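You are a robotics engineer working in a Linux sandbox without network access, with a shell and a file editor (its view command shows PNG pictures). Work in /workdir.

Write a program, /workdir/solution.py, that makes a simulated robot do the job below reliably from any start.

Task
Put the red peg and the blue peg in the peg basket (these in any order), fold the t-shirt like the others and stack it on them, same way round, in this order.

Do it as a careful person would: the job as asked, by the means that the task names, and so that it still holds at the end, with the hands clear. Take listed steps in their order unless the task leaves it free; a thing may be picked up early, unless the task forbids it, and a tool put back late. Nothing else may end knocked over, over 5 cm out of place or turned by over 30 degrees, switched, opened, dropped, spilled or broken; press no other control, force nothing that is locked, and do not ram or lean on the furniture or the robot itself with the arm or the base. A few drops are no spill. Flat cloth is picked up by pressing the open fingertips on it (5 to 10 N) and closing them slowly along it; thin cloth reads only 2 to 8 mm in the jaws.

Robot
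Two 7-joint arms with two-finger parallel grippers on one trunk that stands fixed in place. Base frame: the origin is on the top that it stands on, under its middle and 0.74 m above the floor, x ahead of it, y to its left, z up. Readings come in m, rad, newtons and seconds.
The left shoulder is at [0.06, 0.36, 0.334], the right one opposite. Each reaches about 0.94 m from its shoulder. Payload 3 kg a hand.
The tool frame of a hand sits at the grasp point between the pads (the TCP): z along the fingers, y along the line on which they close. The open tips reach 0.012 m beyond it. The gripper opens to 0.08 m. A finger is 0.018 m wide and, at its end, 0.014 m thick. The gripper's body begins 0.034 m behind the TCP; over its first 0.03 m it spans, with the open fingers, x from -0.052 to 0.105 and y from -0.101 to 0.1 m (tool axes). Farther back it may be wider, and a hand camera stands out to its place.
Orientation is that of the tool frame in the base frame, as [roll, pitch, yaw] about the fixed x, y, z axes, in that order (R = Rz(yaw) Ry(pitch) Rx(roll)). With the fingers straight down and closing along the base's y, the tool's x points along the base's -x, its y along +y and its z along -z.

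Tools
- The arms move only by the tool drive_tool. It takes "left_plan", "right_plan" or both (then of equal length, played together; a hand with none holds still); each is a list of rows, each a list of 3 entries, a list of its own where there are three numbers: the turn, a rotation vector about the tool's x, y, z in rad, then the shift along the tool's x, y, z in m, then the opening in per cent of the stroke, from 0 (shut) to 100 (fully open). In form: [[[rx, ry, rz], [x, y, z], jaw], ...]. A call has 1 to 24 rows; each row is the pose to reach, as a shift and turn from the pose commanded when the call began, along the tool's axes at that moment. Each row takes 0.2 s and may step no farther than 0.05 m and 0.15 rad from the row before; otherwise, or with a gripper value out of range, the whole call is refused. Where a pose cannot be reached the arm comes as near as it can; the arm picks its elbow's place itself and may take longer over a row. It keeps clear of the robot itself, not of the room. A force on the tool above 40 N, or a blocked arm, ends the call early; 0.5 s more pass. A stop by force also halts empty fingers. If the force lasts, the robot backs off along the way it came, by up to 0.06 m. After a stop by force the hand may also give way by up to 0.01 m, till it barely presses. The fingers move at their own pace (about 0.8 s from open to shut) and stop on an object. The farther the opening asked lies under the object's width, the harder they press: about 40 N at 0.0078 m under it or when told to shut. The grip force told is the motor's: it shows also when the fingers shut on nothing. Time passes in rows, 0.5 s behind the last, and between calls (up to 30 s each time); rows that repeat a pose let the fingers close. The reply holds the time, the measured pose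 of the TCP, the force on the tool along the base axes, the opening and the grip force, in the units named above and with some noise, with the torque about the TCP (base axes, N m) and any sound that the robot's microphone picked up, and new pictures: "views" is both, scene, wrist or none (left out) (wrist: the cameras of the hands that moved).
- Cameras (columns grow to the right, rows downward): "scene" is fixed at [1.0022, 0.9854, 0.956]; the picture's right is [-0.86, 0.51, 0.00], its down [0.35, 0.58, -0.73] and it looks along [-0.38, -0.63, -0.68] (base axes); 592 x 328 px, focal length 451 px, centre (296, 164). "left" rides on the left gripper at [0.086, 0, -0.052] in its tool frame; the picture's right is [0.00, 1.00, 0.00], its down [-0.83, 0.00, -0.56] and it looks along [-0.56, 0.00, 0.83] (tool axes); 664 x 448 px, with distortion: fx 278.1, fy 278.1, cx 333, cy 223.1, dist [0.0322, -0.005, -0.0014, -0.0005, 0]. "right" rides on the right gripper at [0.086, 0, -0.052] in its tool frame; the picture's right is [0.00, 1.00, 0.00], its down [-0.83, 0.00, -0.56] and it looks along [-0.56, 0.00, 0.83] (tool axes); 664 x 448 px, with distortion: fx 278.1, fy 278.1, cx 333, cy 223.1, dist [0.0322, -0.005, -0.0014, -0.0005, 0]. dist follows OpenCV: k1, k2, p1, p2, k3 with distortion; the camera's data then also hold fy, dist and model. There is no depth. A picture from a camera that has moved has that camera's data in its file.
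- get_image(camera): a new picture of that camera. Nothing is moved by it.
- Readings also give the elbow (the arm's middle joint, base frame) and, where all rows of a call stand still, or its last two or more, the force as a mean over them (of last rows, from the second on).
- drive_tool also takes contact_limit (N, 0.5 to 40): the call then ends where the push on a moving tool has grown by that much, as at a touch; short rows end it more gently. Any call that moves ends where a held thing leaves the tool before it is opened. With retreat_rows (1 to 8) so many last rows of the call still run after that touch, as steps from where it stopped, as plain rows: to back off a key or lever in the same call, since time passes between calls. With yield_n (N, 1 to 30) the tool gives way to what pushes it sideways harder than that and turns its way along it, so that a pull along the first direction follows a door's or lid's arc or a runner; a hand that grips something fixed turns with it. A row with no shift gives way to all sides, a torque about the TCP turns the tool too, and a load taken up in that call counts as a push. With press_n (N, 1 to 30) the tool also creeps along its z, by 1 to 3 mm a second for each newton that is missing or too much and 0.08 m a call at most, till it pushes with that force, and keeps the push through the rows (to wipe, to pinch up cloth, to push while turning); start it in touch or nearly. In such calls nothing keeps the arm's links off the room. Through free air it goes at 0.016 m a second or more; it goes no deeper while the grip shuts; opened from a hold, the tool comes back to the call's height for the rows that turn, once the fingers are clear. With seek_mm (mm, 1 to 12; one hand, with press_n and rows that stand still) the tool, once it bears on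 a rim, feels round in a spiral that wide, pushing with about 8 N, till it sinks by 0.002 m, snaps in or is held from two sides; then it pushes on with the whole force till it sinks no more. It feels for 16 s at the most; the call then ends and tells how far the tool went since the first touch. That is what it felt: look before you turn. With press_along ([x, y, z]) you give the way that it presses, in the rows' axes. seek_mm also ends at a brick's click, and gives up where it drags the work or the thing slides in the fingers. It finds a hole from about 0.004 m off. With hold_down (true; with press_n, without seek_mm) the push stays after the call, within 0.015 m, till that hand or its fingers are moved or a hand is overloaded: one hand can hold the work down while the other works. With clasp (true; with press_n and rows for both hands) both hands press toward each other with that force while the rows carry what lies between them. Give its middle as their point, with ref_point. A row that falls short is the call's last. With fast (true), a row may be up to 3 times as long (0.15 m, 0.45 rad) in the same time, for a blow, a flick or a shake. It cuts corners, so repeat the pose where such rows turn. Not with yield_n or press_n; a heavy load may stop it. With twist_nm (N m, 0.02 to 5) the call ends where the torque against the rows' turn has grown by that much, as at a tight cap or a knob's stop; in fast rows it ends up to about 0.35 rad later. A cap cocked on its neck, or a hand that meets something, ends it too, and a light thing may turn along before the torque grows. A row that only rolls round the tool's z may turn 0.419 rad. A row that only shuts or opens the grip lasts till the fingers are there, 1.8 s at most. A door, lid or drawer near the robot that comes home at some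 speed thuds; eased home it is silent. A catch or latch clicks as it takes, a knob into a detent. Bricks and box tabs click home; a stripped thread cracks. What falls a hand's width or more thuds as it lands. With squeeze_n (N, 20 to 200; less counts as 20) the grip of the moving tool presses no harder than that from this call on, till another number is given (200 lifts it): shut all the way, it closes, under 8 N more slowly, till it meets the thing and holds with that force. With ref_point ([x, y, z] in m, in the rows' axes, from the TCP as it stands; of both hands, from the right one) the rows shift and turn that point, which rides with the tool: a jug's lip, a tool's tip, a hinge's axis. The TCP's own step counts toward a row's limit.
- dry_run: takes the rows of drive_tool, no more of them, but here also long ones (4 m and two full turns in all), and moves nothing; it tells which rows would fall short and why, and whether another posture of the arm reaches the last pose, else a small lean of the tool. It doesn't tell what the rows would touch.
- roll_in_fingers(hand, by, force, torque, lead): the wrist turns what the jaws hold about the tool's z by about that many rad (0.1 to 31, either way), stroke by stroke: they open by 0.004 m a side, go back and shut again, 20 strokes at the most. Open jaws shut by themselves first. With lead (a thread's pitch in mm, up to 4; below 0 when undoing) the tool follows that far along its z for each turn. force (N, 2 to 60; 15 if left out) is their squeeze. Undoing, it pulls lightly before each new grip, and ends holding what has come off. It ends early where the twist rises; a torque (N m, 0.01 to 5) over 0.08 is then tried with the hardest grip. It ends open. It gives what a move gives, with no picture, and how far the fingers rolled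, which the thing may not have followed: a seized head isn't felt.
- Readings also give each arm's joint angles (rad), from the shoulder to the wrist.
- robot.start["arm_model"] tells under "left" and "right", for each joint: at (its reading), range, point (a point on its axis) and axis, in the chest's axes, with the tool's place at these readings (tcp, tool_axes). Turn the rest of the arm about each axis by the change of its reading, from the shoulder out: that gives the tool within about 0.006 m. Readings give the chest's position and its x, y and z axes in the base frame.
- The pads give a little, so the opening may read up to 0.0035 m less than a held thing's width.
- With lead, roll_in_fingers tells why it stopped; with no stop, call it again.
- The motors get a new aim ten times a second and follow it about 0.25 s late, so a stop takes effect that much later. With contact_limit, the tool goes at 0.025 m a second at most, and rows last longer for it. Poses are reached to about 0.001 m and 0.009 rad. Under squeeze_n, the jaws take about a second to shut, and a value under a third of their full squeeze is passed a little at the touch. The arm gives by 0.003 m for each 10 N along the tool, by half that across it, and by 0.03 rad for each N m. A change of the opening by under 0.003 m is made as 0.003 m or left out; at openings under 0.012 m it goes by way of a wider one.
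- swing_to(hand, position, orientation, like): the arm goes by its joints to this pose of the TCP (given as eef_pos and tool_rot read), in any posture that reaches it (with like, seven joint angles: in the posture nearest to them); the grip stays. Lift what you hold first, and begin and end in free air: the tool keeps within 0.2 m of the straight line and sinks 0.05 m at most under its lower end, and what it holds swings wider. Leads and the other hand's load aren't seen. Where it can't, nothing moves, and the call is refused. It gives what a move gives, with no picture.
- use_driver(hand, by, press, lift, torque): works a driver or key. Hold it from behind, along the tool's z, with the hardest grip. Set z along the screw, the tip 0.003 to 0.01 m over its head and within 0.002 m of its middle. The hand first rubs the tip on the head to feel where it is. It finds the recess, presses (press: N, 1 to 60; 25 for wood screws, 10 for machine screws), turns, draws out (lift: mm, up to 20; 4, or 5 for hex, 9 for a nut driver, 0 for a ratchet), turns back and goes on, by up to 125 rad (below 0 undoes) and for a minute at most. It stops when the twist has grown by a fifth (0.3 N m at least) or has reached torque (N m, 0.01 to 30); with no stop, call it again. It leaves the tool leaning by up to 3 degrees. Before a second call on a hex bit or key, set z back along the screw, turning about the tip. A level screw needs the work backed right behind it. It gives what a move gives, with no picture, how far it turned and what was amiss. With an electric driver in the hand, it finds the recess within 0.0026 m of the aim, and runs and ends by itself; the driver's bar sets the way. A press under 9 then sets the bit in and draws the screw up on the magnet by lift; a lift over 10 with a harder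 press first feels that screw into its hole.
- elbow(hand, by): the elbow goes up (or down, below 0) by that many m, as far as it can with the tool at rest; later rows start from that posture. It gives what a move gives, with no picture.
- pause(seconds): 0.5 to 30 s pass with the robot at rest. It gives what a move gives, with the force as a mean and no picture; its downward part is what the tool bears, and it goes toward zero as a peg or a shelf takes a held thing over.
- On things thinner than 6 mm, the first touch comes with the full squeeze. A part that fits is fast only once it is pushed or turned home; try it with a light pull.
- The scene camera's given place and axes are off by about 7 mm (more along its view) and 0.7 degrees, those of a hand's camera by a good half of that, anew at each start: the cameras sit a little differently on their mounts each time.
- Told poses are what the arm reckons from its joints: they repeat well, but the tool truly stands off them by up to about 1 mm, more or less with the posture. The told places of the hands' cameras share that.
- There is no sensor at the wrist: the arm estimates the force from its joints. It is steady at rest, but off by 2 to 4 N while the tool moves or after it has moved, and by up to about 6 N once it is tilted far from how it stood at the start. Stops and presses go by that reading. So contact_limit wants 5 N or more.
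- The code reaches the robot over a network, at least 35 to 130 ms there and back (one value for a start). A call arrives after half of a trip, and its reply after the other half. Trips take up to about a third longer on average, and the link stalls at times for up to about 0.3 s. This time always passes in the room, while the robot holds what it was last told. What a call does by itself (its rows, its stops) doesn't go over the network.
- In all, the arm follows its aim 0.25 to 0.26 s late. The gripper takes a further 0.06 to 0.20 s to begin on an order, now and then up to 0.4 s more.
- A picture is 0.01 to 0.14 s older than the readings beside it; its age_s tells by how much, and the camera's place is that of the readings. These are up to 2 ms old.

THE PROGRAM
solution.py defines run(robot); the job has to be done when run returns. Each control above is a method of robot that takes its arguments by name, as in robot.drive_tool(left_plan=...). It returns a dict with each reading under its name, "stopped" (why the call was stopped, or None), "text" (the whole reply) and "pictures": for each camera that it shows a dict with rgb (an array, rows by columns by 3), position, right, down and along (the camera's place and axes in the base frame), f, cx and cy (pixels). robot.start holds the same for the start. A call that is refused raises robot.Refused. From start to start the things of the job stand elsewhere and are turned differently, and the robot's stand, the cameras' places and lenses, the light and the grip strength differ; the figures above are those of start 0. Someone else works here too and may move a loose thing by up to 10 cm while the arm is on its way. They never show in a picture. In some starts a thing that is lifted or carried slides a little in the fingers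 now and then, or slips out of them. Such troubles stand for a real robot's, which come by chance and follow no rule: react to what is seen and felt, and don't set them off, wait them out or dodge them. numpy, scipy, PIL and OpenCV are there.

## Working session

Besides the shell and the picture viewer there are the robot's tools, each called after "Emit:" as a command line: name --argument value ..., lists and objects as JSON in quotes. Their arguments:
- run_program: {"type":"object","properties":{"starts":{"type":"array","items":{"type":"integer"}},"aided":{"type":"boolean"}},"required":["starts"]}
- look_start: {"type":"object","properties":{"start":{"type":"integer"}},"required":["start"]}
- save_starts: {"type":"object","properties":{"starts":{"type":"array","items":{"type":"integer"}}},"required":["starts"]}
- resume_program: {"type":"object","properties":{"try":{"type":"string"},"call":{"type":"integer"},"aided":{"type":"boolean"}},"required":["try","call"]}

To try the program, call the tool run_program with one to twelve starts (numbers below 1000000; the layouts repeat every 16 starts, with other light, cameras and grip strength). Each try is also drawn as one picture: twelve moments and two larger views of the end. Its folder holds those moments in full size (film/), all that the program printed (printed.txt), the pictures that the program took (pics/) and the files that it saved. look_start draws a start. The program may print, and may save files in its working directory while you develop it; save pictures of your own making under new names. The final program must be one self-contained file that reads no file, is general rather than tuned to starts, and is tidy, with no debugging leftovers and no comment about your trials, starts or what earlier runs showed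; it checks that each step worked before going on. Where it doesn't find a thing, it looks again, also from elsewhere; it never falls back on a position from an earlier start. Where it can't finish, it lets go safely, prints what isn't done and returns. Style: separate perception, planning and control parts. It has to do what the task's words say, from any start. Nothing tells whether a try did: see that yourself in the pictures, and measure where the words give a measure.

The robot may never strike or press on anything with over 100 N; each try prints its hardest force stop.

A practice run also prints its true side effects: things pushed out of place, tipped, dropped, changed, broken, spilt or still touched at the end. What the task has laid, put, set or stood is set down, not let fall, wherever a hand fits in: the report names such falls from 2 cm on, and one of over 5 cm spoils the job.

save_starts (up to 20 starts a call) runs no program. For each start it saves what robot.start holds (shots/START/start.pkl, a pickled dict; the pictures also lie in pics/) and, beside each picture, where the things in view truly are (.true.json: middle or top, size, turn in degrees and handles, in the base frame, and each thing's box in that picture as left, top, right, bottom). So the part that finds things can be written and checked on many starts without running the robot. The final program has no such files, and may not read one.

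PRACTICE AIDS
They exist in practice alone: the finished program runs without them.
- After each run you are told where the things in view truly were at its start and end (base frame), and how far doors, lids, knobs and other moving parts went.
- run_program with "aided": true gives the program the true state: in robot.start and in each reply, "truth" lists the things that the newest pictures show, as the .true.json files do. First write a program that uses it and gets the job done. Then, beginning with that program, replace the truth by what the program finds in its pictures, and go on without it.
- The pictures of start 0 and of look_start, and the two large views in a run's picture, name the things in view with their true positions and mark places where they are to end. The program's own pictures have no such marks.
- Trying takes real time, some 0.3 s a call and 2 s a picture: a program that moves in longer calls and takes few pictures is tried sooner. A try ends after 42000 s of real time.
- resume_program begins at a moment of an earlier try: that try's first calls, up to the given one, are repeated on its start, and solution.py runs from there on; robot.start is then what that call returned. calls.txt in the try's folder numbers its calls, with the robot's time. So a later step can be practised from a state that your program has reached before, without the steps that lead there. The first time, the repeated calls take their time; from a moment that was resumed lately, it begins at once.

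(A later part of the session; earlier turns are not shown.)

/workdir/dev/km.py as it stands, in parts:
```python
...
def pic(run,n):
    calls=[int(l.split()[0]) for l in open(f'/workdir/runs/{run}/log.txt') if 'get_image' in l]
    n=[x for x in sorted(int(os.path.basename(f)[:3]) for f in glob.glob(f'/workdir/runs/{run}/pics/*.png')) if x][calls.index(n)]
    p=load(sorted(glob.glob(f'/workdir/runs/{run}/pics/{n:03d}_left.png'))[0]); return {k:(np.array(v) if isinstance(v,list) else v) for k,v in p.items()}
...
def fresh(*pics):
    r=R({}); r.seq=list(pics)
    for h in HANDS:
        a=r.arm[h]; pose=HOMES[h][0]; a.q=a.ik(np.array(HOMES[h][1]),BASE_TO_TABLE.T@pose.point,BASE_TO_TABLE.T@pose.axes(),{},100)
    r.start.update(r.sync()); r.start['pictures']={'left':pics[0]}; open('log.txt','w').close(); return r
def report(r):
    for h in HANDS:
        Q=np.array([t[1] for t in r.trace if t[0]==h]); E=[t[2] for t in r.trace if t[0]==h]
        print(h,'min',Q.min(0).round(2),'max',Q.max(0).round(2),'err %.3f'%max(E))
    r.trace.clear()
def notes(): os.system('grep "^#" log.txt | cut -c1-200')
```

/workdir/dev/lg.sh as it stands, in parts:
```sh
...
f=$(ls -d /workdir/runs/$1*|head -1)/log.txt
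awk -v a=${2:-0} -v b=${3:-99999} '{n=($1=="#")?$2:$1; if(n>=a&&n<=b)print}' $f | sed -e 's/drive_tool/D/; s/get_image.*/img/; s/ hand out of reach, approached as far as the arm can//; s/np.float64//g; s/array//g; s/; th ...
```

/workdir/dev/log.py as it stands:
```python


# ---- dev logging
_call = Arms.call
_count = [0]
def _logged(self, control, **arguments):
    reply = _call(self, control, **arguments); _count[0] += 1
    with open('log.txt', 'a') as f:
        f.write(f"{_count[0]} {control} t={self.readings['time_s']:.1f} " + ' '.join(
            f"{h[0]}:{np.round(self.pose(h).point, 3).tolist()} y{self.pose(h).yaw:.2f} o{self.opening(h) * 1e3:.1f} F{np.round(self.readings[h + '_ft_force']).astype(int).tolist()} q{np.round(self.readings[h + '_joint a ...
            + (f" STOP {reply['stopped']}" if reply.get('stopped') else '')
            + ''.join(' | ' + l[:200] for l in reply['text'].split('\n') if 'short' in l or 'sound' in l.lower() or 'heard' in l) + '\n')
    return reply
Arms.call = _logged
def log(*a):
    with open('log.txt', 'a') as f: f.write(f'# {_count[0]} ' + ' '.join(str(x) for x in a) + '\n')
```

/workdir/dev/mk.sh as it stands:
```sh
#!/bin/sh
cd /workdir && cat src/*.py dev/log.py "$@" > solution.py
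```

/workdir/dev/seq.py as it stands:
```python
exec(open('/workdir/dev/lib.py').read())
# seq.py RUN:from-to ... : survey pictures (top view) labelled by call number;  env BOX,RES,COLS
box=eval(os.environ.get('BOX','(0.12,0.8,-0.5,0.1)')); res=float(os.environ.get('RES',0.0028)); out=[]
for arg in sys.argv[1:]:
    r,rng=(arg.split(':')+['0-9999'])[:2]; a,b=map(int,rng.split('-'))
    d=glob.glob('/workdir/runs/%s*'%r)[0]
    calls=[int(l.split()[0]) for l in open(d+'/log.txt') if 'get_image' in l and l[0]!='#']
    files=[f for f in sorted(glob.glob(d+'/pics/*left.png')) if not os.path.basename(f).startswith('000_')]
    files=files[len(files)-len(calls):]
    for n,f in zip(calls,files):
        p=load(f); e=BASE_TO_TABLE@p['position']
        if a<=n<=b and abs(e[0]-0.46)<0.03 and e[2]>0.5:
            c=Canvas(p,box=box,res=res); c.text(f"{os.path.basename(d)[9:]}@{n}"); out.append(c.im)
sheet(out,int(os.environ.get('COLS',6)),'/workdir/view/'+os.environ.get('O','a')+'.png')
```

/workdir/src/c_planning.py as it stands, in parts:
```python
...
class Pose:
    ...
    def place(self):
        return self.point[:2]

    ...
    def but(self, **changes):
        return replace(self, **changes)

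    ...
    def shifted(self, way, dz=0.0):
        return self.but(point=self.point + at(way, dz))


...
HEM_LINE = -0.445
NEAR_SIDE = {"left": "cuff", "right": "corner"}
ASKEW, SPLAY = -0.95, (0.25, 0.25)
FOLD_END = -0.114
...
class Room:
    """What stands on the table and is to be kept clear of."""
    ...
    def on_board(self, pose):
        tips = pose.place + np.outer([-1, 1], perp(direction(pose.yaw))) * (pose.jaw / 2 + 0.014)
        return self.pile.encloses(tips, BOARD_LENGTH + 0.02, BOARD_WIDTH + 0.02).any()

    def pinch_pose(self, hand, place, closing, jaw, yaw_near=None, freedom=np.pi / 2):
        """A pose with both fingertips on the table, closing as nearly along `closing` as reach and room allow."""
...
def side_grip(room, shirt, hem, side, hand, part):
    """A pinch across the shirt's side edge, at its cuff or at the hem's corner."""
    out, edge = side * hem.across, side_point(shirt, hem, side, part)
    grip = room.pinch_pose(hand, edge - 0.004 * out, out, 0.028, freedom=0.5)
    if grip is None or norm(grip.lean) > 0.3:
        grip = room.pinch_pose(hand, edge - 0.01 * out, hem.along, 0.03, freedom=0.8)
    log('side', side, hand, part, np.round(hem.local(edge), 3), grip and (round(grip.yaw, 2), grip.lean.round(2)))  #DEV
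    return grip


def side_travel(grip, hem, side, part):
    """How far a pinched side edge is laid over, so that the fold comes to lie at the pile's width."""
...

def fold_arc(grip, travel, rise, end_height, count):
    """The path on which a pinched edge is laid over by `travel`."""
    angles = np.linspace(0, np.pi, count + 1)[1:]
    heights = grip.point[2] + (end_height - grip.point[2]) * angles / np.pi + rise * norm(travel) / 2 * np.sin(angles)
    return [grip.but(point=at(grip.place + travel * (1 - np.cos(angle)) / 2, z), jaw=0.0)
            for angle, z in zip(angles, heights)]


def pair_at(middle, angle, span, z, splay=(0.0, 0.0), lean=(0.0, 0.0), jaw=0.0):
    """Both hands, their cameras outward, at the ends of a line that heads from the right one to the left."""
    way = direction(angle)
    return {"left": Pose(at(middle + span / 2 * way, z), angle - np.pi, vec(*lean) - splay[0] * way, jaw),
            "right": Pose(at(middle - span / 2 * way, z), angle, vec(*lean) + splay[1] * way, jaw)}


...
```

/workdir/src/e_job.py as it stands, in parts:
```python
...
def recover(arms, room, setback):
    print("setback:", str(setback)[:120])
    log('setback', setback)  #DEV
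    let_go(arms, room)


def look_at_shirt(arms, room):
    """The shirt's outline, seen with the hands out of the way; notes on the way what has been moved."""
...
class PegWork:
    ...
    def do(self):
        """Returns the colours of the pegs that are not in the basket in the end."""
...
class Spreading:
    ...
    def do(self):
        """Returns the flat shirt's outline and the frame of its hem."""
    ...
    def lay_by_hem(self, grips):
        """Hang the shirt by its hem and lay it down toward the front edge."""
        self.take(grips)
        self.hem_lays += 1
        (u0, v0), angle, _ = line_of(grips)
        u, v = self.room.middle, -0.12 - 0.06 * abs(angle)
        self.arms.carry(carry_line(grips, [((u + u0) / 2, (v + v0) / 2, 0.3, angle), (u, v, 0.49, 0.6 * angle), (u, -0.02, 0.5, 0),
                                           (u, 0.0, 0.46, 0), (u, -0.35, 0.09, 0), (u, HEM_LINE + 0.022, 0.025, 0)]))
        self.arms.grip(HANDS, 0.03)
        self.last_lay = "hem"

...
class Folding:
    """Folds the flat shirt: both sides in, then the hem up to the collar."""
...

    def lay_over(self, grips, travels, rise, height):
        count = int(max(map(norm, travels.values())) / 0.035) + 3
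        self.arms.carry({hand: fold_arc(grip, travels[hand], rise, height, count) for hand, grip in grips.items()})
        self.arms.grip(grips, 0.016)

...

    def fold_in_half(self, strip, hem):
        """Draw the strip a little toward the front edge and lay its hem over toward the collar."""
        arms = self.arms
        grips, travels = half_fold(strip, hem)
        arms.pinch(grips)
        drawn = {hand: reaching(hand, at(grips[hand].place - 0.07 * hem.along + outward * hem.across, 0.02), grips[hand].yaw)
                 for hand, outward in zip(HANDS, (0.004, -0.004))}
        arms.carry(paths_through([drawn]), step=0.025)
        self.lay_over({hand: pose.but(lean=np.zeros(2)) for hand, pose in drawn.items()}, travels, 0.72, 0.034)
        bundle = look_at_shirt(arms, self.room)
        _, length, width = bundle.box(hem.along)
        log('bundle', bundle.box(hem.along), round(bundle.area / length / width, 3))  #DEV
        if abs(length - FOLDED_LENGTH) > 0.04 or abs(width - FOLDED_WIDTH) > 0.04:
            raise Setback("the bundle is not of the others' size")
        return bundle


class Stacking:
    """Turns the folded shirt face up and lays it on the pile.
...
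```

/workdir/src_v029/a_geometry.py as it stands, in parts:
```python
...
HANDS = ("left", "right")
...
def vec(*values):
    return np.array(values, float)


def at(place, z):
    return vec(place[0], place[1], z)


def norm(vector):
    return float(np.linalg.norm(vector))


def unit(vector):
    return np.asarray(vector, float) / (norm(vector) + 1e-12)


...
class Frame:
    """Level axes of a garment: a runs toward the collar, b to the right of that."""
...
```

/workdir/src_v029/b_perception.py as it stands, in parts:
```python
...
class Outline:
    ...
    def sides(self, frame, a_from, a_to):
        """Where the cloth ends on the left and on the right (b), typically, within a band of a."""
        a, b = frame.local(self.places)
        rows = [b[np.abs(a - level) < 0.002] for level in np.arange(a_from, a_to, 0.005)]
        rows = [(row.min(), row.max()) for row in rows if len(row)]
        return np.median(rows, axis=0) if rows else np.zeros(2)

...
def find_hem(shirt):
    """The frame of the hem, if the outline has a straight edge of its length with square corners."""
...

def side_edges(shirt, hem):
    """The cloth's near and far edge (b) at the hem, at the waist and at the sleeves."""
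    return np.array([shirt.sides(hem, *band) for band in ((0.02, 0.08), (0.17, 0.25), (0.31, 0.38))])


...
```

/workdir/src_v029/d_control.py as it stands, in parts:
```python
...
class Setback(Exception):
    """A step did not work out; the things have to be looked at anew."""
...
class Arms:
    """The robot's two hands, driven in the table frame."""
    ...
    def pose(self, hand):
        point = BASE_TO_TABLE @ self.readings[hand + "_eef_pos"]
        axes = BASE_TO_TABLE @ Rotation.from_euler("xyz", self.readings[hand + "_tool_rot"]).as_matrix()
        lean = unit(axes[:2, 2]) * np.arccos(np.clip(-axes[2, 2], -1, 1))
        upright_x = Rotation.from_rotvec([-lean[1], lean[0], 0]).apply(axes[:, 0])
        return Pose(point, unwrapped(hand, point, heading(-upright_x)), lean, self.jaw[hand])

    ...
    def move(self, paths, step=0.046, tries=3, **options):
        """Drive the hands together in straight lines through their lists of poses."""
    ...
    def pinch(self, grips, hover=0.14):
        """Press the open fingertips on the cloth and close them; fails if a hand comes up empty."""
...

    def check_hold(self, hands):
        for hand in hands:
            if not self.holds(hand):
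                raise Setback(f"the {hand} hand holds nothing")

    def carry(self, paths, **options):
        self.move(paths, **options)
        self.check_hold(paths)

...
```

```bash
cd /workdir && for r in 48 52 54 58; do echo == $r; grep -E "^# [0-9]+ (look|misfit|placed|setback)" runs/029_start$r/log.txt | sed -e 's/np.float64//g; s/array//g; s/Frame(origin=(\[ *//; s/\]), angle=/ /' | awk '{n=$2; $1="";$2=""; if(n!=p){printf "\n%s",n}; p=n; printf "%s",$0}' | sed -E 's/([0-9]\.[0-9]{3})[0-9]+/\1/g; s/  +/ /g' | cut -c1-190; echo; done
```

```text
== 48

42 look None 0 0 0 misfit None area 0.026 length 0.234 None
48 look heap 0 0 0 misfit 0.224 area 0.043 length 0.331 None
59 look line 1 0 0 misfit 0.2 area 0.065 length 0.475 None
71 look diagonal 1 0 0 misfit 0.126 area 0.072 length 0.474 None
82 look sleeves 1 0 0 misfit 0.121 area 0.092 length 0.495 None placed False 0.277, -0.138 (0.043)) uneven 0.164 up False
93 look diagonal 1 0 0 misfit 0.147 area 0.086 length 0.508 None
104 look sleeves 1 0 0 misfit 0.054 area 0.115 length 0.506 None placed False 0.473 , -0.339 (1.456)) uneven 0.137 up False
115 look hem 1 1 0 misfit 0.048 area 0.148 length 0.52 None placed True 0.460, -0.435 (1.586)) uneven 0.038 up False
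126 look hem 1 2 0 misfit 0.042 area 0.148 length 0.502 None placed True 0.463, -0.447 (1.586)) uneven 0.039 up False
137 look sleeves 1 2 0 misfit 0.044 area 0.135 length 0.524 None placed False 0.473, -0.385 (1.619)) uneven 0.086 up False
148 look hem 1 3 0 misfit 0.042 area 0.161 length 0.538 None placed True 0.467, -0.448 (1.607)) uneven 0.005 up False
153 setback the left hand holds nothing
172 setback stopped in row 8 (left hand): the force on the tool passed its limit at 57 N (the readings are from after the stop); the commanded pose is now the measured one

== 52

42 look None 0 0 0 misfit None area 0.025 length 0.233 None
48 look heap 0 0 0 misfit 0.224 area 0.043 length 0.331 None
59 look line 1 0 0 misfit 0.195 area 0.067 length 0.485 None
71 look diagonal 1 0 0 misfit 0.045 area 0.126 length 0.544 None placed False 0.469, -0.367 (1.626)) uneven 0.111 up False
82 look hem 1 1 0 misfit 0.042 area 0.16 length 0.539 None placed True 0.445, -0.448 (1.548)) uneven 0.013 up False
93 look hem 1 2 0 misfit 0.042 area 0.155 length 0.535 None placed True 0.446, -0.452 (1.570)) uneven 0.025 up False
104 look sleeves 1 2 0 misfit 0.05 area 0.118 length 0.498 None placed False 0.428, -0.354 (1.503)) uneven 0.129 up False
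115 look hem 1 3 0 misfit 0.042 area 0.163 length 0.547 None placed True 0.449, -0.447 (1.583)) uneven 0.01 up False

== 54

42 look None 0 0 0 misfit None area 0.027 length 0.238 None
48 look heap 0 0 0 misfit 0.295 area 0.047 length 0.327 None
60 look line 1 0 0 misfit 0.22 area 0.058 length 0.46 None
71 look line 2 0 0 misfit 0.182 area 0.059 length 0.491 None
82 look diagonal 2 0 0 misfit 0.195 area 0.095 length 0.506 None
93 look sleeves 2 0 0 misfit 0.139 area 0.127 length 0.495 [ 0.397 -0.209]
104 look diagonal 2 0 0 misfit 0.165 area 0.085 length 0.488 None
115 look sleeves 2 0 0 misfit 0.176 area 0.124 length 0.519 None
127 look diagonal 2 0 0 misfit 0.201 area 0.098 length 0.535 None
139 look sleeves 2 0 0 misfit 0.077 area 0.115 length 0.494 None placed False 0.454, -0.342 (1.624)) uneven 0.123 up False
150 look hem 2 1 0 misfit 0.064 area 0.146 length 0.518 None placed True 0.461, -0.448 (1.586)) uneven 0.04 up False
161 look hem 2 2 0 misfit 0.072 area 0.148 length 0.523 None placed True 0.461, -0.449 (1.575)) uneven 0.037 up False
173 look sleeves 2 2 0 misfit 0.047 area 0.131 length 0.529 None placed False 0.389, -0.379 (1.307)) uneven 0.093 up False
184 look hem 2 3 0 misfit 0.056 area 0.145 length 0.543 None placed True 0.449 , -0.444 (1.602)) uneven 0.054 up False
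195 look hem 2 4 0 misfit 0.059 area 0.143 length 0.535 None placed True 0.448, -0.450 (1.570)) uneven 0.033 up False
208 look sleeves 2 4 0 misfit 0.042 area 0.13 length 0.526 None placed False 0.405, -0.375 (1.403)) uneven 0.099 up False
219 look hem 2 5 0 misfit 0.044 area 0.14 length 0.548 None placed True 0.450, -0.447 (1.581)) uneven 0.066 up False
230 look line 3 0 0 misfit 0.18 area 0.057 length 0.49 None
241 look diagonal 3 0 0 misfit 0.194 area 0.101 length 0.503 None
253 look sleeves 3 0 0 misfit 0.056 area 0.12 length 0.534 None placed False 0.398, -0.331 (1.440)) uneven 0.131 up False
264 look hem 3 1 0 misfit 0.045 area 0.16 length 0.538 None placed True 0.451, -0.445 (1.547)) uneven 0.024 up False
275 look hem 3 2 0 misfit 0.041 area 0.162 length 0.539 None placed True 0.449, -0.454 (1.550)) uneven 0.003 up False

== 58

42 look None 0 0 0 misfit None area 0.026 length 0.236 None
48 look heap 0 0 0 misfit 0.256 area 0.046 length 0.34 None
59 look line 1 0 0 misfit 0.183 area 0.054 length 0.448 None
71 look line 2 0 0 misfit 0.265 area 0.049 length 0.453 None
83 look line 3 0 0 misfit 0.167 area 0.07 length 0.514 None
94 look diagonal 3 0 0 misfit 0.087 area 0.084 length 0.524 None
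105 look sleeves 3 0 0 misfit 0.364 area 0.053 length 0.478 None
118 look diagonal 3 0 0 misfit 0.044 area 0.12 length 0.546 None placed False 0.453, -0.359 (1.530)) uneven 0.129 up False
129 look hem 3 1 0 misfit 0.046 area 0.165 length 0.544 None placed True 0.448, -0.448 (1.582)) uneven 0.003 up False
202 setback a hand fell short of its goal
```

```bash
cd /workdir && RES=0.0036 COLS=8 python3 dev/seq.py 029_start54:30-275 029_start48:30-148 && python3 -c "
from PIL import Image
im=Image.open('view/a.png'); print(im.size)"
```

```text
(1512, 835)
```

View /workdir/view/a.png

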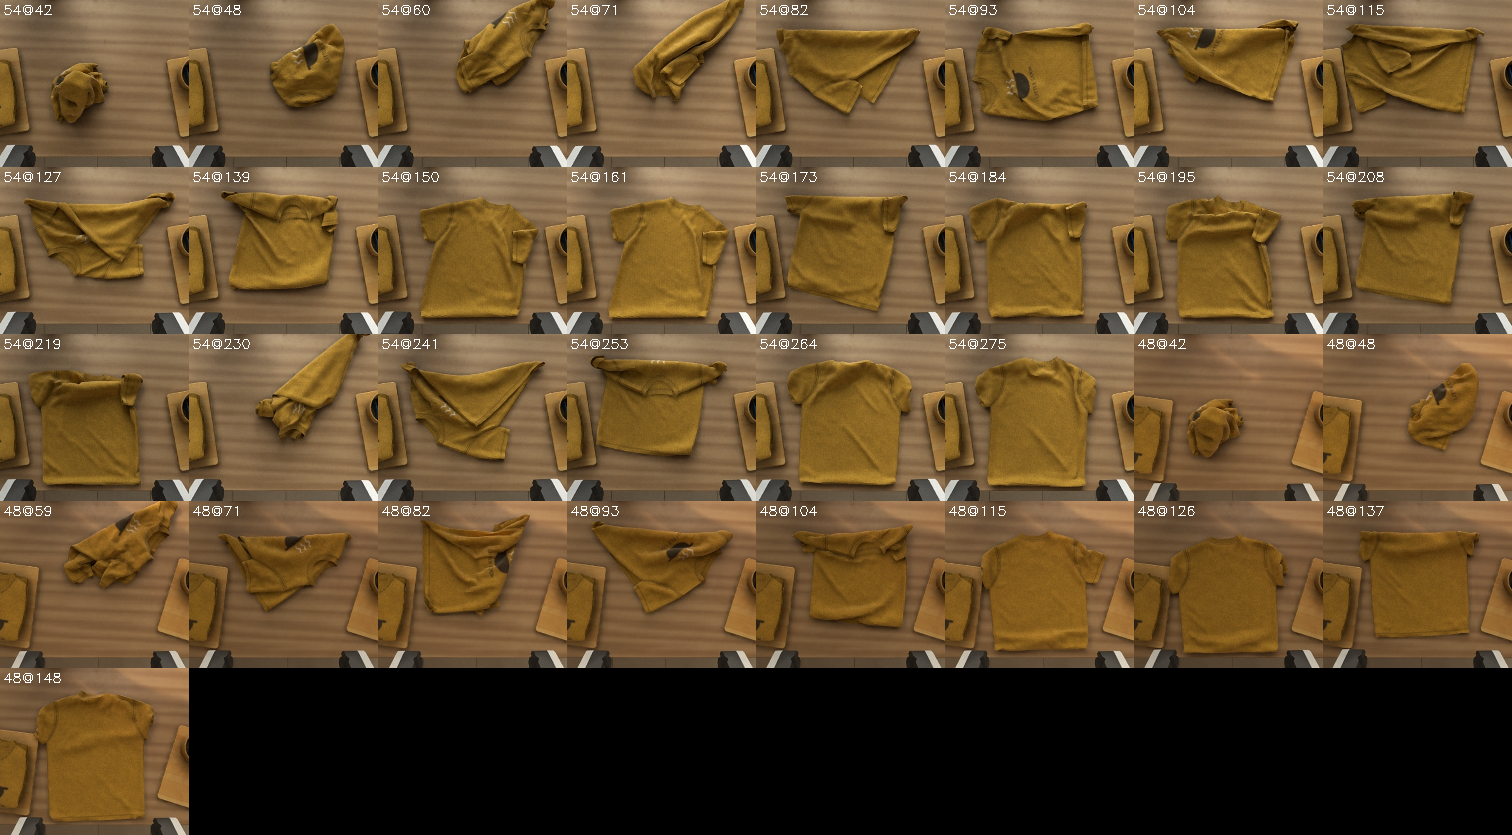

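```bash
cd /workdir && sh dev/mk.sh && cat > /tmp/t2.py <<'E'
exec(open('/workdir/dev/km.py').read())
R_='029_start52'
r=fresh(*[pic(R_,n) for n in (115,125,135,146,159,161,163,176,194)])
arms=Arms(r); arms.mount=np.array([-0.0049,-0.0006,-0.0044,-0.0009,-0.0011,-0.0045]); room=Room(Frame(vec(0.06,-0.272),1.5708),vec(0.7895,-0.2157))
shirt=look_at_shirt(arms,room); hem=find_hem(shirt)
Folding(arms,room).do(shirt,hem); report(r)
Stacking(arms,room).do(); report(r); notes()
E
python3 /tmp/t2.py
```

```text
Traceback (most recent call last):
  File "/tmp/t2.py", line 3, in <module>
    r=fresh(*[pic(R_,n) for n in (115,125,135,146,159,161,163,176,194)])
              ~~~^^^^^^
  File "<string>", line 9, in pic
IndexError: list index out of range
```

```bash
cd /workdir && sed -i 's/163,176,194/163,176,161/' /tmp/t2.py && python3 /tmp/t2.py
```

```text
# 2 misfit 0.042 area 0.163 length 0.547 None
# 2 edges [[-0.173, 0.173], [-0.175, 0.171], [-0.213, 0.239]]
# 2 side 1 left cuff [0.341 0.242] (np.float64(-1.56), array([0., 0.]))
# 12 edges [[-0.172, 0.132], [-0.175, 0.113], [-0.215, 0.105]]
# 12 side 1 left corner [0.028 0.139] (np.float64(-1.56), array([0., 0.]))
# 22 edges [[-0.169, 0.098], [-0.174, 0.106], [-0.213, 0.111]]
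# 22 edges [[-0.169, 0.098], [-0.174, 0.106], [-0.213, 0.111]]
# 22 side -1 left cuff [ 0.329 -0.212] (np.float64(-1.56), array([ 0.  , -0.15]))
# 22 side -1 right corner [ 0.033 -0.169] (np.float64(1.58), array([-0.,  0.]))
# 36 edges [[-0.107, 0.101], [-0.107, 0.106], [-0.103, 0.107]]
# 47 bundle (Frame(origin=array([ 0.43800497, -0.19231834]), angle=np.float64(1.5707565125366)), np.float64(0.23136381021926286), np.float64(0.25197528906999966)) 0.877
# 64 askew (Frame(origin=array([ 0.46891332, -0.20408711]), angle=np.float64(0.7723823630438496)), np.float64(0.24041650221575686), np.float64(0.2569477172724597))
# 72 lay [0.135 0.4   0.64 ] 0.246
# 83 stacked (array([ 0.00399984, -0.00142743]), np.float64(-0.009499994933605163))
left min [-0.19 -0.31 -2.86  0.62 -2.86 -0.58 -2.19] max [2.3  1.22 0.61 3.01 0.21 2.2  2.08] err 0.631
right min [-0.08 -0.38 -0.46  1.84 -0.17  0.3  -1.78] max [0.99 0.74 0.14 2.67 0.09 0.97 0.35] err 0.000
left min [-0.45 -0.59 -0.94  1.12 -1.25  0.06 -2.43] max [1.24 0.93 0.87 2.89 1.24 2.21 1.8 ] err 0.000
right min [-0.08 -0.77 -0.97  1.52 -0.49  0.32 -2.54] max [1.57 0.9  0.37 2.92 0.67 1.77 1.07] err 0.000
```

```bash
cd /workdir && BOX='(0.26,0.70,-0.5,0.06)' RES=0.0014 COLS=5 python3 dev/seq.py 029_start48:160-177 029_start52:125-146 029_start54:280-305 029_start58:135-160 && python3 -c "
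from PIL import Image
im=Image.open('view/a.png'); print(im.size)"
```

```text
(1575, 1203)
```

View /workdir/view/a.png

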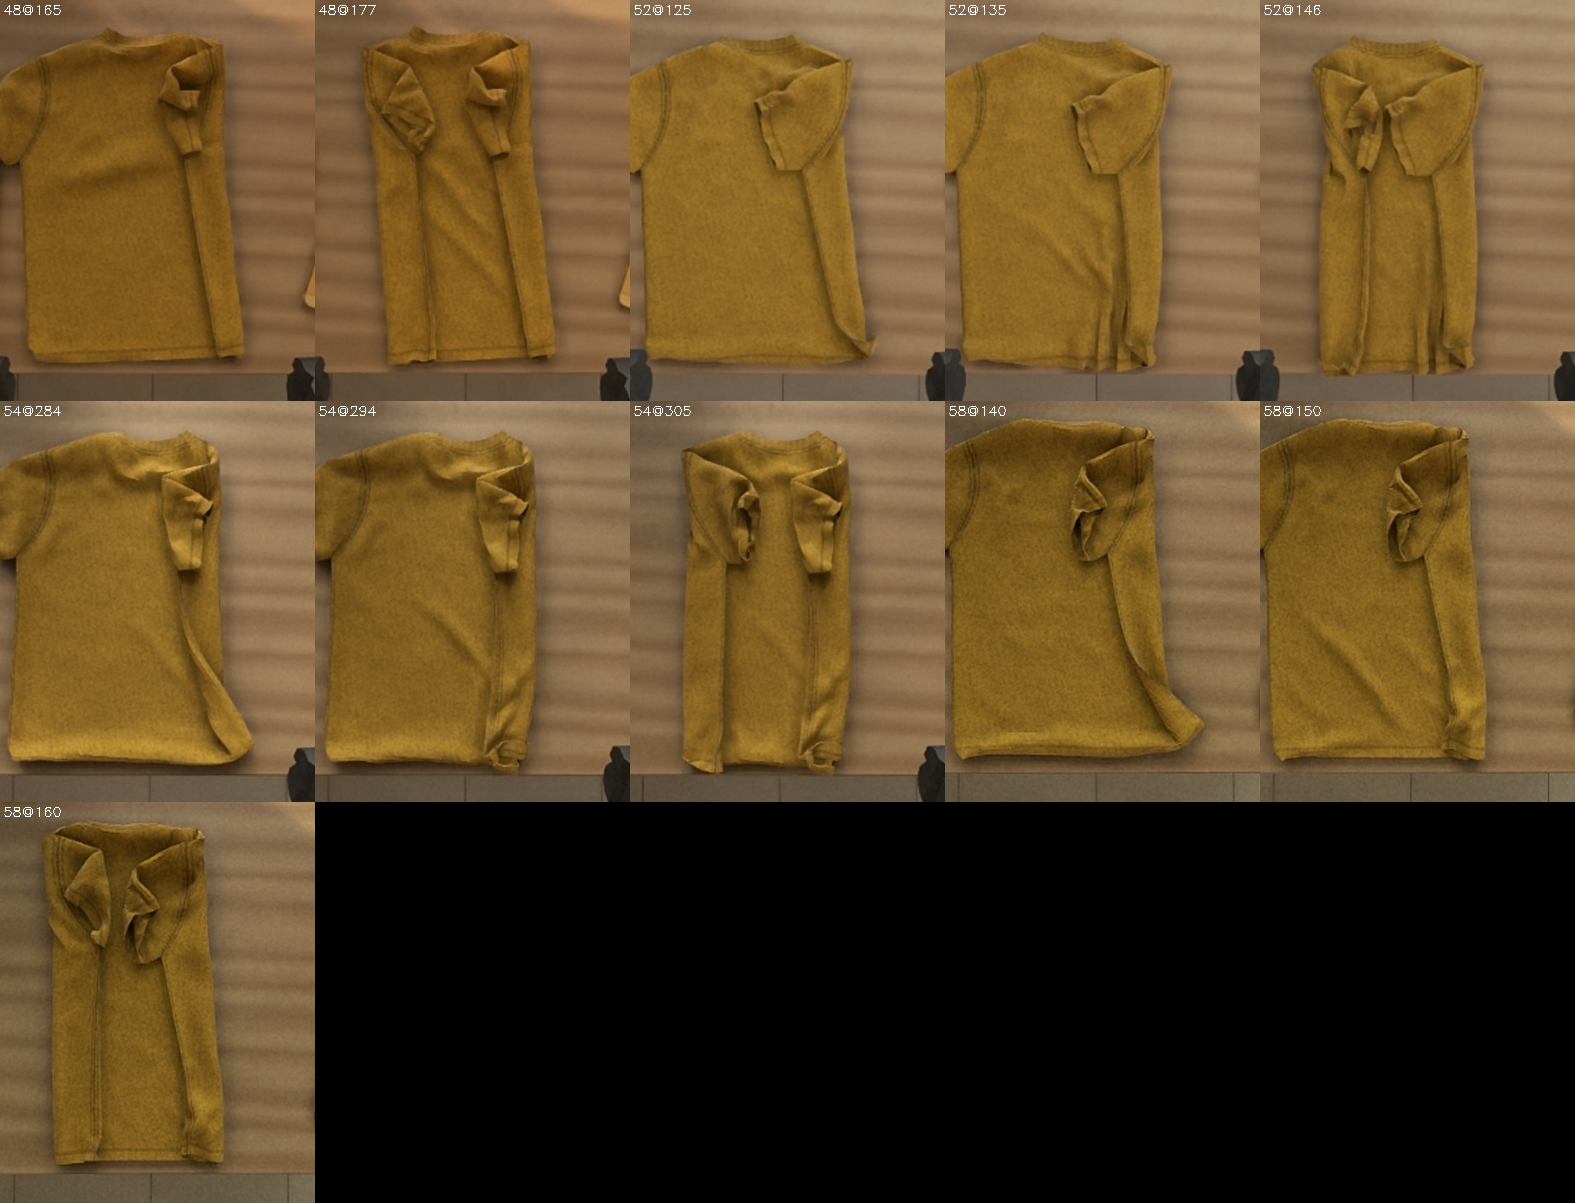

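```bash
cd /workdir && python3 - <<'E'
p='src/c_planning.py'; s=open(p).read()
a=s.index('def fold_arc('); b=s.index('def pair_at(')
s=s[:a]+'''def fold_arc(grip, travel, end_height):
    """The path on which a pinched edge is laid over by `travel`: steeply up, and down at a slope that keeps it taut."""
    parts = np.linspace(0, 1, int(norm(travel) / 0.06) + 6)[1:]
    heights = grip.point[2] + (end_height - grip.point[2]) * parts + max(0.33 * norm(travel), 0.055) * np.sin(np.pi * parts)
    return [grip.but(point=at(grip.place + travel * part ** 1.5, z), jaw=0.0) for part, z in zip(parts, heights)]


'''+s[b:]
s=s.replace('NEAR_SIDE = {"left": "cuff", "right": "corner"}\n','')
open(p,'w').write(s)
p='src/e_job.py'; s=open(p).read()
a=s.index('    def lay_over('); b=s.index('    def fold_in_half(')
s=s[:a]+'''    def lay_over(self, grips, travels, height, sweep):
        self.arms.carry({hand: fold_arc(grip, travels[hand], height) for hand, grip in grips.items()})
        self.arms.sweep_off({hand: sweep * unit(travel) for hand, travel in travels.items()})

    def fold_side(self, shirt, hem, side):
        """Fold in the far (+1) or the near (-1) side; what springs back or slips is folded again."""
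        hand = "left" if side > 0 else "right"
        for part, band in (("corner", 0), ("cuff", 2)) * 3:
            log('edges', side_edges(shirt, hem, side).round(3).tolist())  #DEV
            if side_edges(shirt, hem, side)[band] > 0.14:
                try:
                    grip = side_grip(self.room, shirt, hem, side, hand, part)
                    self.arms.pinch({hand: grip})
                    self.lay_over({hand: grip}, {hand: side_travel(grip, hem, side, part)}, 0.026, 0.025)
                except Setback as setback:
                    recover(self.arms, self.room, setback)
                shirt = look_at_shirt(self.arms, self.room)
        if np.abs(side_edges(shirt, hem, side) - 0.096).max() > 0.03:
            raise Setback("a side is not folded where it should be")
        return shirt

'''+s[b:]
s=s.replace("travels, 0.72, 0.034)","travels, 0.034, 0.015)")
s=s.replace('''        self.arms.grip(HANDS, 0.03)
        self.last_lay = "hem"''','''        self.arms.sweep_off(dict.fromkeys(HANDS, vec(0, -0.03)))
        self.last_lay = "hem"''')
open(p,'w').write(s)
p='src/d_control.py'; s=open(p).read()
s=s.replace('''    def check_hold(self''','''    def sweep_off(self, ways):
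        """Open the fingers a little and move them on, so that the edge they held falls forward."""
        self.grip(ways, 0.018)
        self.move({hand: [self.pose(hand).shifted(way, 0.002)] for hand, way in ways.items()}, step=0.015)

    def check_hold(self''')
open(p,'w').write(s)
p='src/b_perception.py'; s=open(p).read()
s=s.replace('''def side_edges(shirt, hem):
    """The cloth's near and far edge (b) at the hem, at the waist and at the sleeves."""
    return np.array([shirt.sides(hem, *band) for band in ((0.02, 0.08), (0.17, 0.25), (0.31, 0.38))])''','''def side_edges(shirt, hem, side):
    """How far the far (+1) or near (-1) edge is from the middle at the hem, at the waist and at the sleeves."""
    return np.array([side * shirt.sides(hem, *band)[(side + 1) // 2] for band in ((0.02, 0.07), (0.17, 0.25), (0.31, 0.38))])''')
open(p,'w').write(s)
E
sh dev/mk.sh; cat > /tmp/t2.py <<'E'
exec(open('/workdir/dev/km.py').read())
R_='029_start52'
r=fresh(*[pic(R_,n) for n in (115,115,135,135,146,159,161,163,176,161)])
arms=Arms(r); arms.mount=np.array([-0.0049,-0.0006,-0.0044,-0.0009,-0.0011,-0.0045]); room=Room(Frame(vec(0.06,-0.272),1.5708),vec(0.7895,-0.2157))
shirt=look_at_shirt(arms,room); hem=find_hem(shirt)
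Folding(arms,room).do(shirt,hem); report(r)
Stacking(arms,room).do(); report(r); notes()
for u,v,d in ((.114,-.274,82),(.105,-.274,104),(.104,-.245,97),(.12,-.269,67),(.126,-.254,72),(.131,-.24,90)):
    room=Room(Frame(vec(u,v),np.radians(d)),vec(0.7895,-0.2157)); h2=Frame(hem.origin+vec(room.middle-0.45,0),hem.angle)
    for b in (-0.21,-0.245):
        g=room.pinch_pose('right',h2.place(0.33,b),-h2.across,0.028,freedom=0.5); print(u,v,d,round(room.middle,3),g and (g.point.round(3),round(g.yaw,2),g.lean.round(2),room.on_board(g)))
E
python3 /tmp/t2.py
```

```text
# 2 misfit 0.042 area 0.163 length 0.547 None
# 2 edges [0.173, 0.171, 0.239]
# 2 side 1 left corner [0.032 0.175] (np.float64(-1.56), array([0., 0.]))
# 13 edges [0.173, 0.171, 0.239]
# 13 side 1 left cuff [0.341 0.242] (np.float64(-1.56), array([0., 0.]))
# 24 edges [0.096, 0.106, 0.111]
# 24 edges [0.096, 0.106, 0.111]
# 24 edges [0.096, 0.106, 0.111]
# 24 edges [0.096, 0.106, 0.111]
# 24 edges [0.169, 0.174, 0.213]
# 24 side -1 right corner [ 0.033 -0.169] (np.float64(1.58), array([-0.,  0.]))
# 35 edges [0.169, 0.174, 0.213]
# 35 side -1 right cuff [ 0.329 -0.212] (np.float64(1.58), array([ 0.  , -0.15]))
# 46 edges [0.107, 0.107, 0.103]
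# 46 edges [0.107, 0.107, 0.103]
# 46 edges [0.107, 0.107, 0.103]
# 46 edges [0.107, 0.107, 0.103]
# 58 bundle (Frame(origin=array([ 0.43800497, -0.19231834]), angle=np.float64(1.5707565125366)), np.float64(0.23136381021926286), np.float64(0.25197528906999966)) 0.877
# 74 askew (Frame(origin=array([ 0.46891332, -0.20408711]), angle=np.float64(0.7723823630438496)), np.float64(0.24041650221575686), np.float64(0.2569477172724597))
# 82 lay [0.135 0.4   0.64 ] 0.246
# 93 stacked (array([ 0.00399984, -0.00142743]), np.float64(-0.009499994933605163))
left min [ 0.07 -0.26 -0.29  1.13 -0.22  0.01 -2.22] max [ 0.77  1.1   0.2   2.93  0.23  2.17 -0.18] err 0.000
right min [-0.08 -0.47 -0.58  1.5  -0.56  0.3  -1.78] max [1.09 0.91 0.27 2.82 0.14 0.98 0.32] err 0.000
left min [-0.11 -0.58 -0.64  1.13 -1.36  0.06 -2.61] max [1.01 0.79 0.61 2.88 1.2  2.18 1.86] err 0.000
right min [-0.08 -0.77 -1.04  1.52 -0.58  0.34 -2.54] max [1.65 0.9  0.37 2.92 0.67 1.77 0.98] err 0.000
0.114 -0.274 82 0.467 (array([ 0.253, -0.121,  0.013]), np.float64(1.58), array([ 0.  , -0.15]), np.False_)
0.114 -0.274 82 0.467 (array([ 0.218, -0.121,  0.013]), np.float64(1.58), array([ 0.  , -0.15]), np.False_)
0.105 -0.274 104 0.469 (array([ 0.254, -0.121,  0.013]), np.float64(1.58), array([ 0.  , -0.15]), np.False_)
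0.105 -0.274 104 0.469 None
0.104 -0.245 97 0.456 None
0.104 -0.245 97 0.456 None
0.12 -0.269 67 0.47 (array([ 0.255, -0.121,  0.013]), np.float64(1.58), array([ 0.  , -0.15]), np.False_)
0.12 -0.269 67 0.47 (array([ 0.22 , -0.121,  0.013]), np.float64(1.58), array([ 0.  , -0.15]), np.False_)
0.126 -0.254 72 0.47 (array([ 0.255, -0.121,  0.013]), np.float64(1.46), array([-0.02, -0.15]), np.False_)
0.126 -0.254 72 0.47 (array([ 0.22 , -0.121,  0.013]), np.float64(1.46), array([-0.02, -0.15]), np.True_)
0.131 -0.24 90 0.469 None
0.131 -0.24 90 0.469 None
```

```bash
cd /workdir && cat > /tmp/t3.py <<'E'
exec(open('/workdir/dev/km.py').read())
for u,v,d in ((.105,-.274,104),(.104,-.245,97),(.089,-.249,98),(.093,-.249,84),(.131,-.24,90),(.13,-.24,105)):
    room=Room(Frame(vec(u,v),np.radians(d)),vec(0.7895,-0.2157)); h2=Frame(vec(room.middle,-0.448),np.pi/2)
    for b in (-0.205,-0.225,-0.245):
        f=lambda g: g and (round(float(g.yaw),2),g.lean.round(2).tolist(),bool(room.on_board(g)))
        print(u,v,d,round(room.middle,3),b,f(room.pinch_pose('right',h2.place(0.33,b+0.004),-h2.across,0.028,freedom=0.5)),f(room.pinch_pose('right',h2.place(0.33,b+0.01),h2.along,0.03,freedom=0.8)),f(room.pinch_pose('left',h2.place(0.33,b+0.01),h2.along,0.03,freedom=0.8)), 'corner', f(room.pinch_pose('right',h2.place(0.03,-0.168),-h2.across,0.028,freedom=0.5)))
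E
python3 /tmp/t3.py
```

```text
0.105 -0.274 104 0.469 -0.205 (1.57, [-0.0, -0.15], False) (0.0, [-0.1, 0.0], False) (-3.14, [0.0, -0.0], False) corner (1.57, [-0.06, 0.0], False)
0.105 -0.274 104 0.469 -0.225 (1.45, [-0.02, -0.2], False) (3.14, [-0.0, 0.0], False) (-3.14, [0.0, -0.0], False) corner (1.57, [-0.06, 0.0], False)
0.105 -0.274 104 0.469 -0.245 (1.07, [-0.07, -0.13], False) (0.0, [-0.15, 0.0], False) (-3.14, [-0.15, -0.0], False) corner (1.57, [-0.06, 0.0], False)
0.104 -0.245 97 0.456 -0.205 (1.07, [-0.07, -0.13], False) (0.0, [-0.15, 0.0], False) (-3.14, [-0.15, -0.0], False) corner (1.57, [-0.0, 0.0], False)
0.104 -0.245 97 0.456 -0.225 None (0.0, [-0.15, 0.0], False) (-3.14, [-0.15, 0.0], False) corner (1.57, [-0.0, 0.0], False)
0.104 -0.245 97 0.456 -0.245 None (0.2, [-0.15, -0.03], True) (-2.94, [-0.15, -0.03], True) corner (1.57, [-0.0, 0.0], False)
0.089 -0.249 98 0.45 -0.205 (1.2, [-0.05, -0.14], False) (3.14, [-0.0, 0.0], False) (-3.14, [-0.0, 0.0], False) corner (1.57, [0.0, 0.0], False)
0.089 -0.249 98 0.45 -0.225 (1.07, [-0.29, -0.41], True) (0.0, [-0.15, 0.0], False) (-3.14, [-0.15, -0.0], False) corner (1.57, [0.0, 0.0], False)
0.089 -0.249 98 0.45 -0.245 None (0.0, [-0.15, 0.0], False) (-3.14, [-0.15, -0.0], False) corner (1.57, [0.0, 0.0], False)
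0.093 -0.249 84 0.45 -0.205 (1.45, [-0.02, -0.15], True) (0.0, [-0.15, 0.0], False) (-3.14, [-0.15, 0.0], False) corner (1.57, [-0.06, 0.0], False)
0.093 -0.249 84 0.45 -0.225 (1.45, [-0.07, -0.09], True) (0.2, [-0.15, -0.03], False) (-2.94, [-0.15, -0.03], False) corner (1.57, [-0.06, 0.0], False)
0.093 -0.249 84 0.45 -0.245 (1.32, [-0.04, -0.15], True) (0.8, [-0.1, -0.11], True) (-2.34, [-0.1, -0.11], True) corner (1.57, [-0.06, 0.0], False)
0.131 -0.24 90 0.469 -0.205 None (0.0, [-0.15, -0.0], False) (-3.14, [-0.15, -0.0], False) corner (1.57, [0.0, 0.0], False)
0.131 -0.24 90 0.469 -0.225 None (0.4, [-0.14, -0.06], True) (-2.74, [-0.14, -0.06], True) corner (1.57, [0.0, 0.0], False)
0.131 -0.24 90 0.469 -0.245 None None None corner (1.57, [0.0, 0.0], False)
0.13 -0.24 105 0.47 -0.205 (1.07, [-0.17, -0.31], False) (-0.0, [-0.15, 0.0], False) (-3.14, [-0.15, 0.0], False) corner (1.57, [0.0, 0.0], False)
0.13 -0.24 105 0.47 -0.225 None (0.0, [-0.15, 0.0], False) (-3.14, [-0.15, 0.0], False) corner (1.57, [0.0, 0.0], False)
0.13 -0.24 105 0.47 -0.245 None (0.2, [-0.15, -0.03], True) (-2.94, [-0.15, -0.03], True) corner (1.57, [0.0, 0.0], False)
```

```bash
cd /workdir && python3 - <<'E'
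p='src/c_planning.py'; s=open(p).read()
a=s.index('    grip = room.pinch_pose(hand, edge - 0.004 * out'); b=s.index("    log('side'")
s=s[:a]+'''    grips = (room.pinch_pose(hand, edge - depth * out, closing, 0.028, freedom=0.5)
             for depth, closing in ((0.004, out), (0.01, hem.along), (0.025, hem.along), (0.04, hem.along)))
    grip = next((grip for grip in grips if grip and norm(grip.lean) < 0.3), None)
'''+s[b:]
s=s.replace('"""A pinch across the shirt\'s side edge, at its cuff or at the hem\'s corner."""','"""A pinch at the cuff or at the hem\'s corner: across the side edge if there is room, else along it."""')
open(p,'w').write(s)
E
sh dev/mk.sh; python3 /tmp/t2.py | head -12
```

```text
# 2 misfit 0.042 area 0.163 length 0.547 None
# 2 edges [0.173, 0.171, 0.239]
# 2 side 1 left corner [0.032 0.175] (np.float64(-1.56), array([0., 0.]))
# 13 edges [0.173, 0.171, 0.239]
# 13 side 1 left cuff [0.341 0.242] (np.float64(-1.56), array([0., 0.]))
# 24 edges [0.096, 0.106, 0.111]
# 24 edges [0.096, 0.106, 0.111]
# 24 edges [0.096, 0.106, 0.111]
# 24 edges [0.096, 0.106, 0.111]
# 24 edges [0.169, 0.174, 0.213]
# 24 side -1 right corner [ 0.033 -0.169] (np.float64(1.58), array([-0.,  0.]))
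# 35 edges [0.169, 0.174, 0.213]
Exception ignored on flushing sys.stdout:
BrokenPipeError: [Errno 32] Broken pipe
```

Emit:
run_program --starts '[62,63,67,74]'

```text
start 62: the program ran to its end; ended at 358 s after 208 calls; force stops 0; side effects: none; picture: runs/032_start62/film.png
truly, at the start (base frame, m): red peg middle [0.799, 0.308, 0.018], turned 50.0 degrees; peg basket top [0.701, 0.416, 0.015], turned -126.0 degrees; blue peg middle [0.834, 0.357, 0.018], turned 59.0 degrees; yellow t-shirt middle [0.473, 0.121, 0.035], its own corners (two of the hem, then the upper outer ends) [[0.419, 0.181, 0.002], [0.486, 0.141, 0.001], [0.415, 0.04, 0.001], [0.482, 0.216, 0.003]], the middle of its top edge [0.5, 0.019, 0.002], 17% lying open; peg basket middle [0.701, 0.416, 0.033], turned -126.0 degrees
truly, at the end (base frame, m): red peg middle [0.709, 0.429, 0.023], turned 51.0 degrees; peg basket top [0.701, 0.421, 0.015], turned -127.0 degrees; blue peg middle [0.694, 0.412, 0.023], turned 52.0 degrees; yellow t-shirt middle [0.274, -0.131, 0.061], its own corners (two of the hem, then the upper outer ends) [[0.135, -0.168, 0.033], [0.236, -0.012, 0.058], [0.241, -0.117, 0.064], [0.21, -0.173, 0.064]], the middle of its top edge [0.163, -0.062, 0.053], 33% lying open

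start 63: the program ran to its end; ended at 332 s after 178 calls; force stops 0; side effects: none; picture: runs/032_start63/film.png
truly, at the start (base frame, m): red peg middle [0.784, 0.344, 0.018], turned 52.0 degrees; peg basket top [0.682, 0.448, 0.015], turned -124.0 degrees; blue peg middle [0.818, 0.394, 0.018], turned 61.0 degrees; yellow t-shirt middle [0.473, 0.121, 0.035], its own corners (two of the hem, then the upper outer ends) [[0.419, 0.181, 0.002], [0.486, 0.141, 0.001], [0.415, 0.04, 0.001], [0.482, 0.216, 0.003]], the middle of its top edge [0.5, 0.019, 0.002], 17% lying open; peg basket middle [0.682, 0.448, 0.033], turned -124.0 degrees
truly, at the end (base frame, m): red peg middle [0.688, 0.456, 0.023], turned 54.0 degrees; peg basket top [0.681, 0.448, 0.015], turned -124.0 degrees; blue peg middle [0.675, 0.44, 0.023], turned 55.0 degrees; yellow t-shirt middle [0.456, 0.192, 0.013], its own corners (two of the hem, then the upper outer ends) [[0.41, 0.281, 0.007], [0.346, 0.214, 0.021], [0.412, 0.174, 0.016], [0.472, 0.27, 0.013]], the middle of its top edge [0.342, 0.272, 0.002], 31% lying open
setback: a hand fell short of its goal
Not done: the t-shirt does not lie neatly folded on the pile.

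start 67: the program ran to its end; ended at 357 s after 202 calls; force stops 1, the hardest at 47 N; side effects: tee is still touched; picture: runs/032_start67/film.png
truly, at the start (base frame, m): red peg middle [0.767, 0.295, 0.018], turned 53.0 degrees; peg basket top [0.663, 0.398, 0.015], turned -123.0 degrees; blue peg middle [0.8, 0.346, 0.018], turned 62.0 degrees; yellow t-shirt middle [0.473, 0.121, 0.035], its own corners (two of the hem, then the upper outer ends) [[0.419, 0.181, 0.002], [0.486, 0.141, 0.001], [0.415, 0.04, 0.001], [0.482, 0.216, 0.003]], the middle of its top edge [0.5, 0.019, 0.002], 17% lying open; peg basket middle [0.663, 0.398, 0.033], turned -123.0 degrees
truly, at the end (base frame, m): red peg middle [0.669, 0.408, 0.023], turned 56.0 degrees; peg basket top [0.664, 0.399, 0.015], turned -123.0 degrees; blue peg middle [0.658, 0.388, 0.023], turned 55.0 degrees; yellow t-shirt middle [0.213, -0.174, 0.062], its own corners (two of the hem, then the upper outer ends) [[0.063, -0.159, 0.019], [0.264, -0.07, 0.055], [0.206, -0.112, 0.057], [0.147, -0.187, 0.067]], the middle of its top edge [0.193, -0.03, 0.048], 34% lying open

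start 74: the program ran to its end; ended at 546 s after 272 calls; force stops 1, the hardest at 49 N; side effects: tee is still touched; picture: runs/032_start74/film.png
truly, at the start (base frame, m): red peg middle [0.763, 0.289, 0.018], turned 29.0 degrees; peg basket top [0.708, 0.425, 0.015], turned -146.0 degrees; blue peg middle [0.813, 0.323, 0.018], turned 38.0 degrees; yellow t-shirt middle [0.446, 0.119, 0.035], its own corners (two of the hem, then the upper outer ends) [[0.5, 0.059, 0.002], [0.434, 0.1, 0.001], [0.504, 0.201, 0.001], [0.438, 0.025, 0.003]], the middle of its top edge [0.419, 0.221, 0.002], 17% lying open; peg basket middle [0.708, 0.425, 0.033], turned -146.0 degrees; peg board middle [0.746, 0.368, 0.005], turned 34.0 degrees
truly, at the end (base frame, m): red peg middle [0.722, 0.432, 0.023], turned 33.0 degrees; blue peg middle [0.701, 0.42, 0.023], turned 29.0 degrees; yellow t-shirt middle [0.186, -0.173, 0.065], its own corners (two of the hem, then the upper outer ends) [[0.107, -0.189, 0.053], [0.234, -0.084, 0.032], [0.24, -0.089, 0.061], [0.049, -0.21, 0.04]], the middle of its top edge [0.115, -0.076, 0.044], 32% lying open
setback: stopped in row 2 (left hand): the arm was blocked (forearm on something outside); the commanded pose is now the measured
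```

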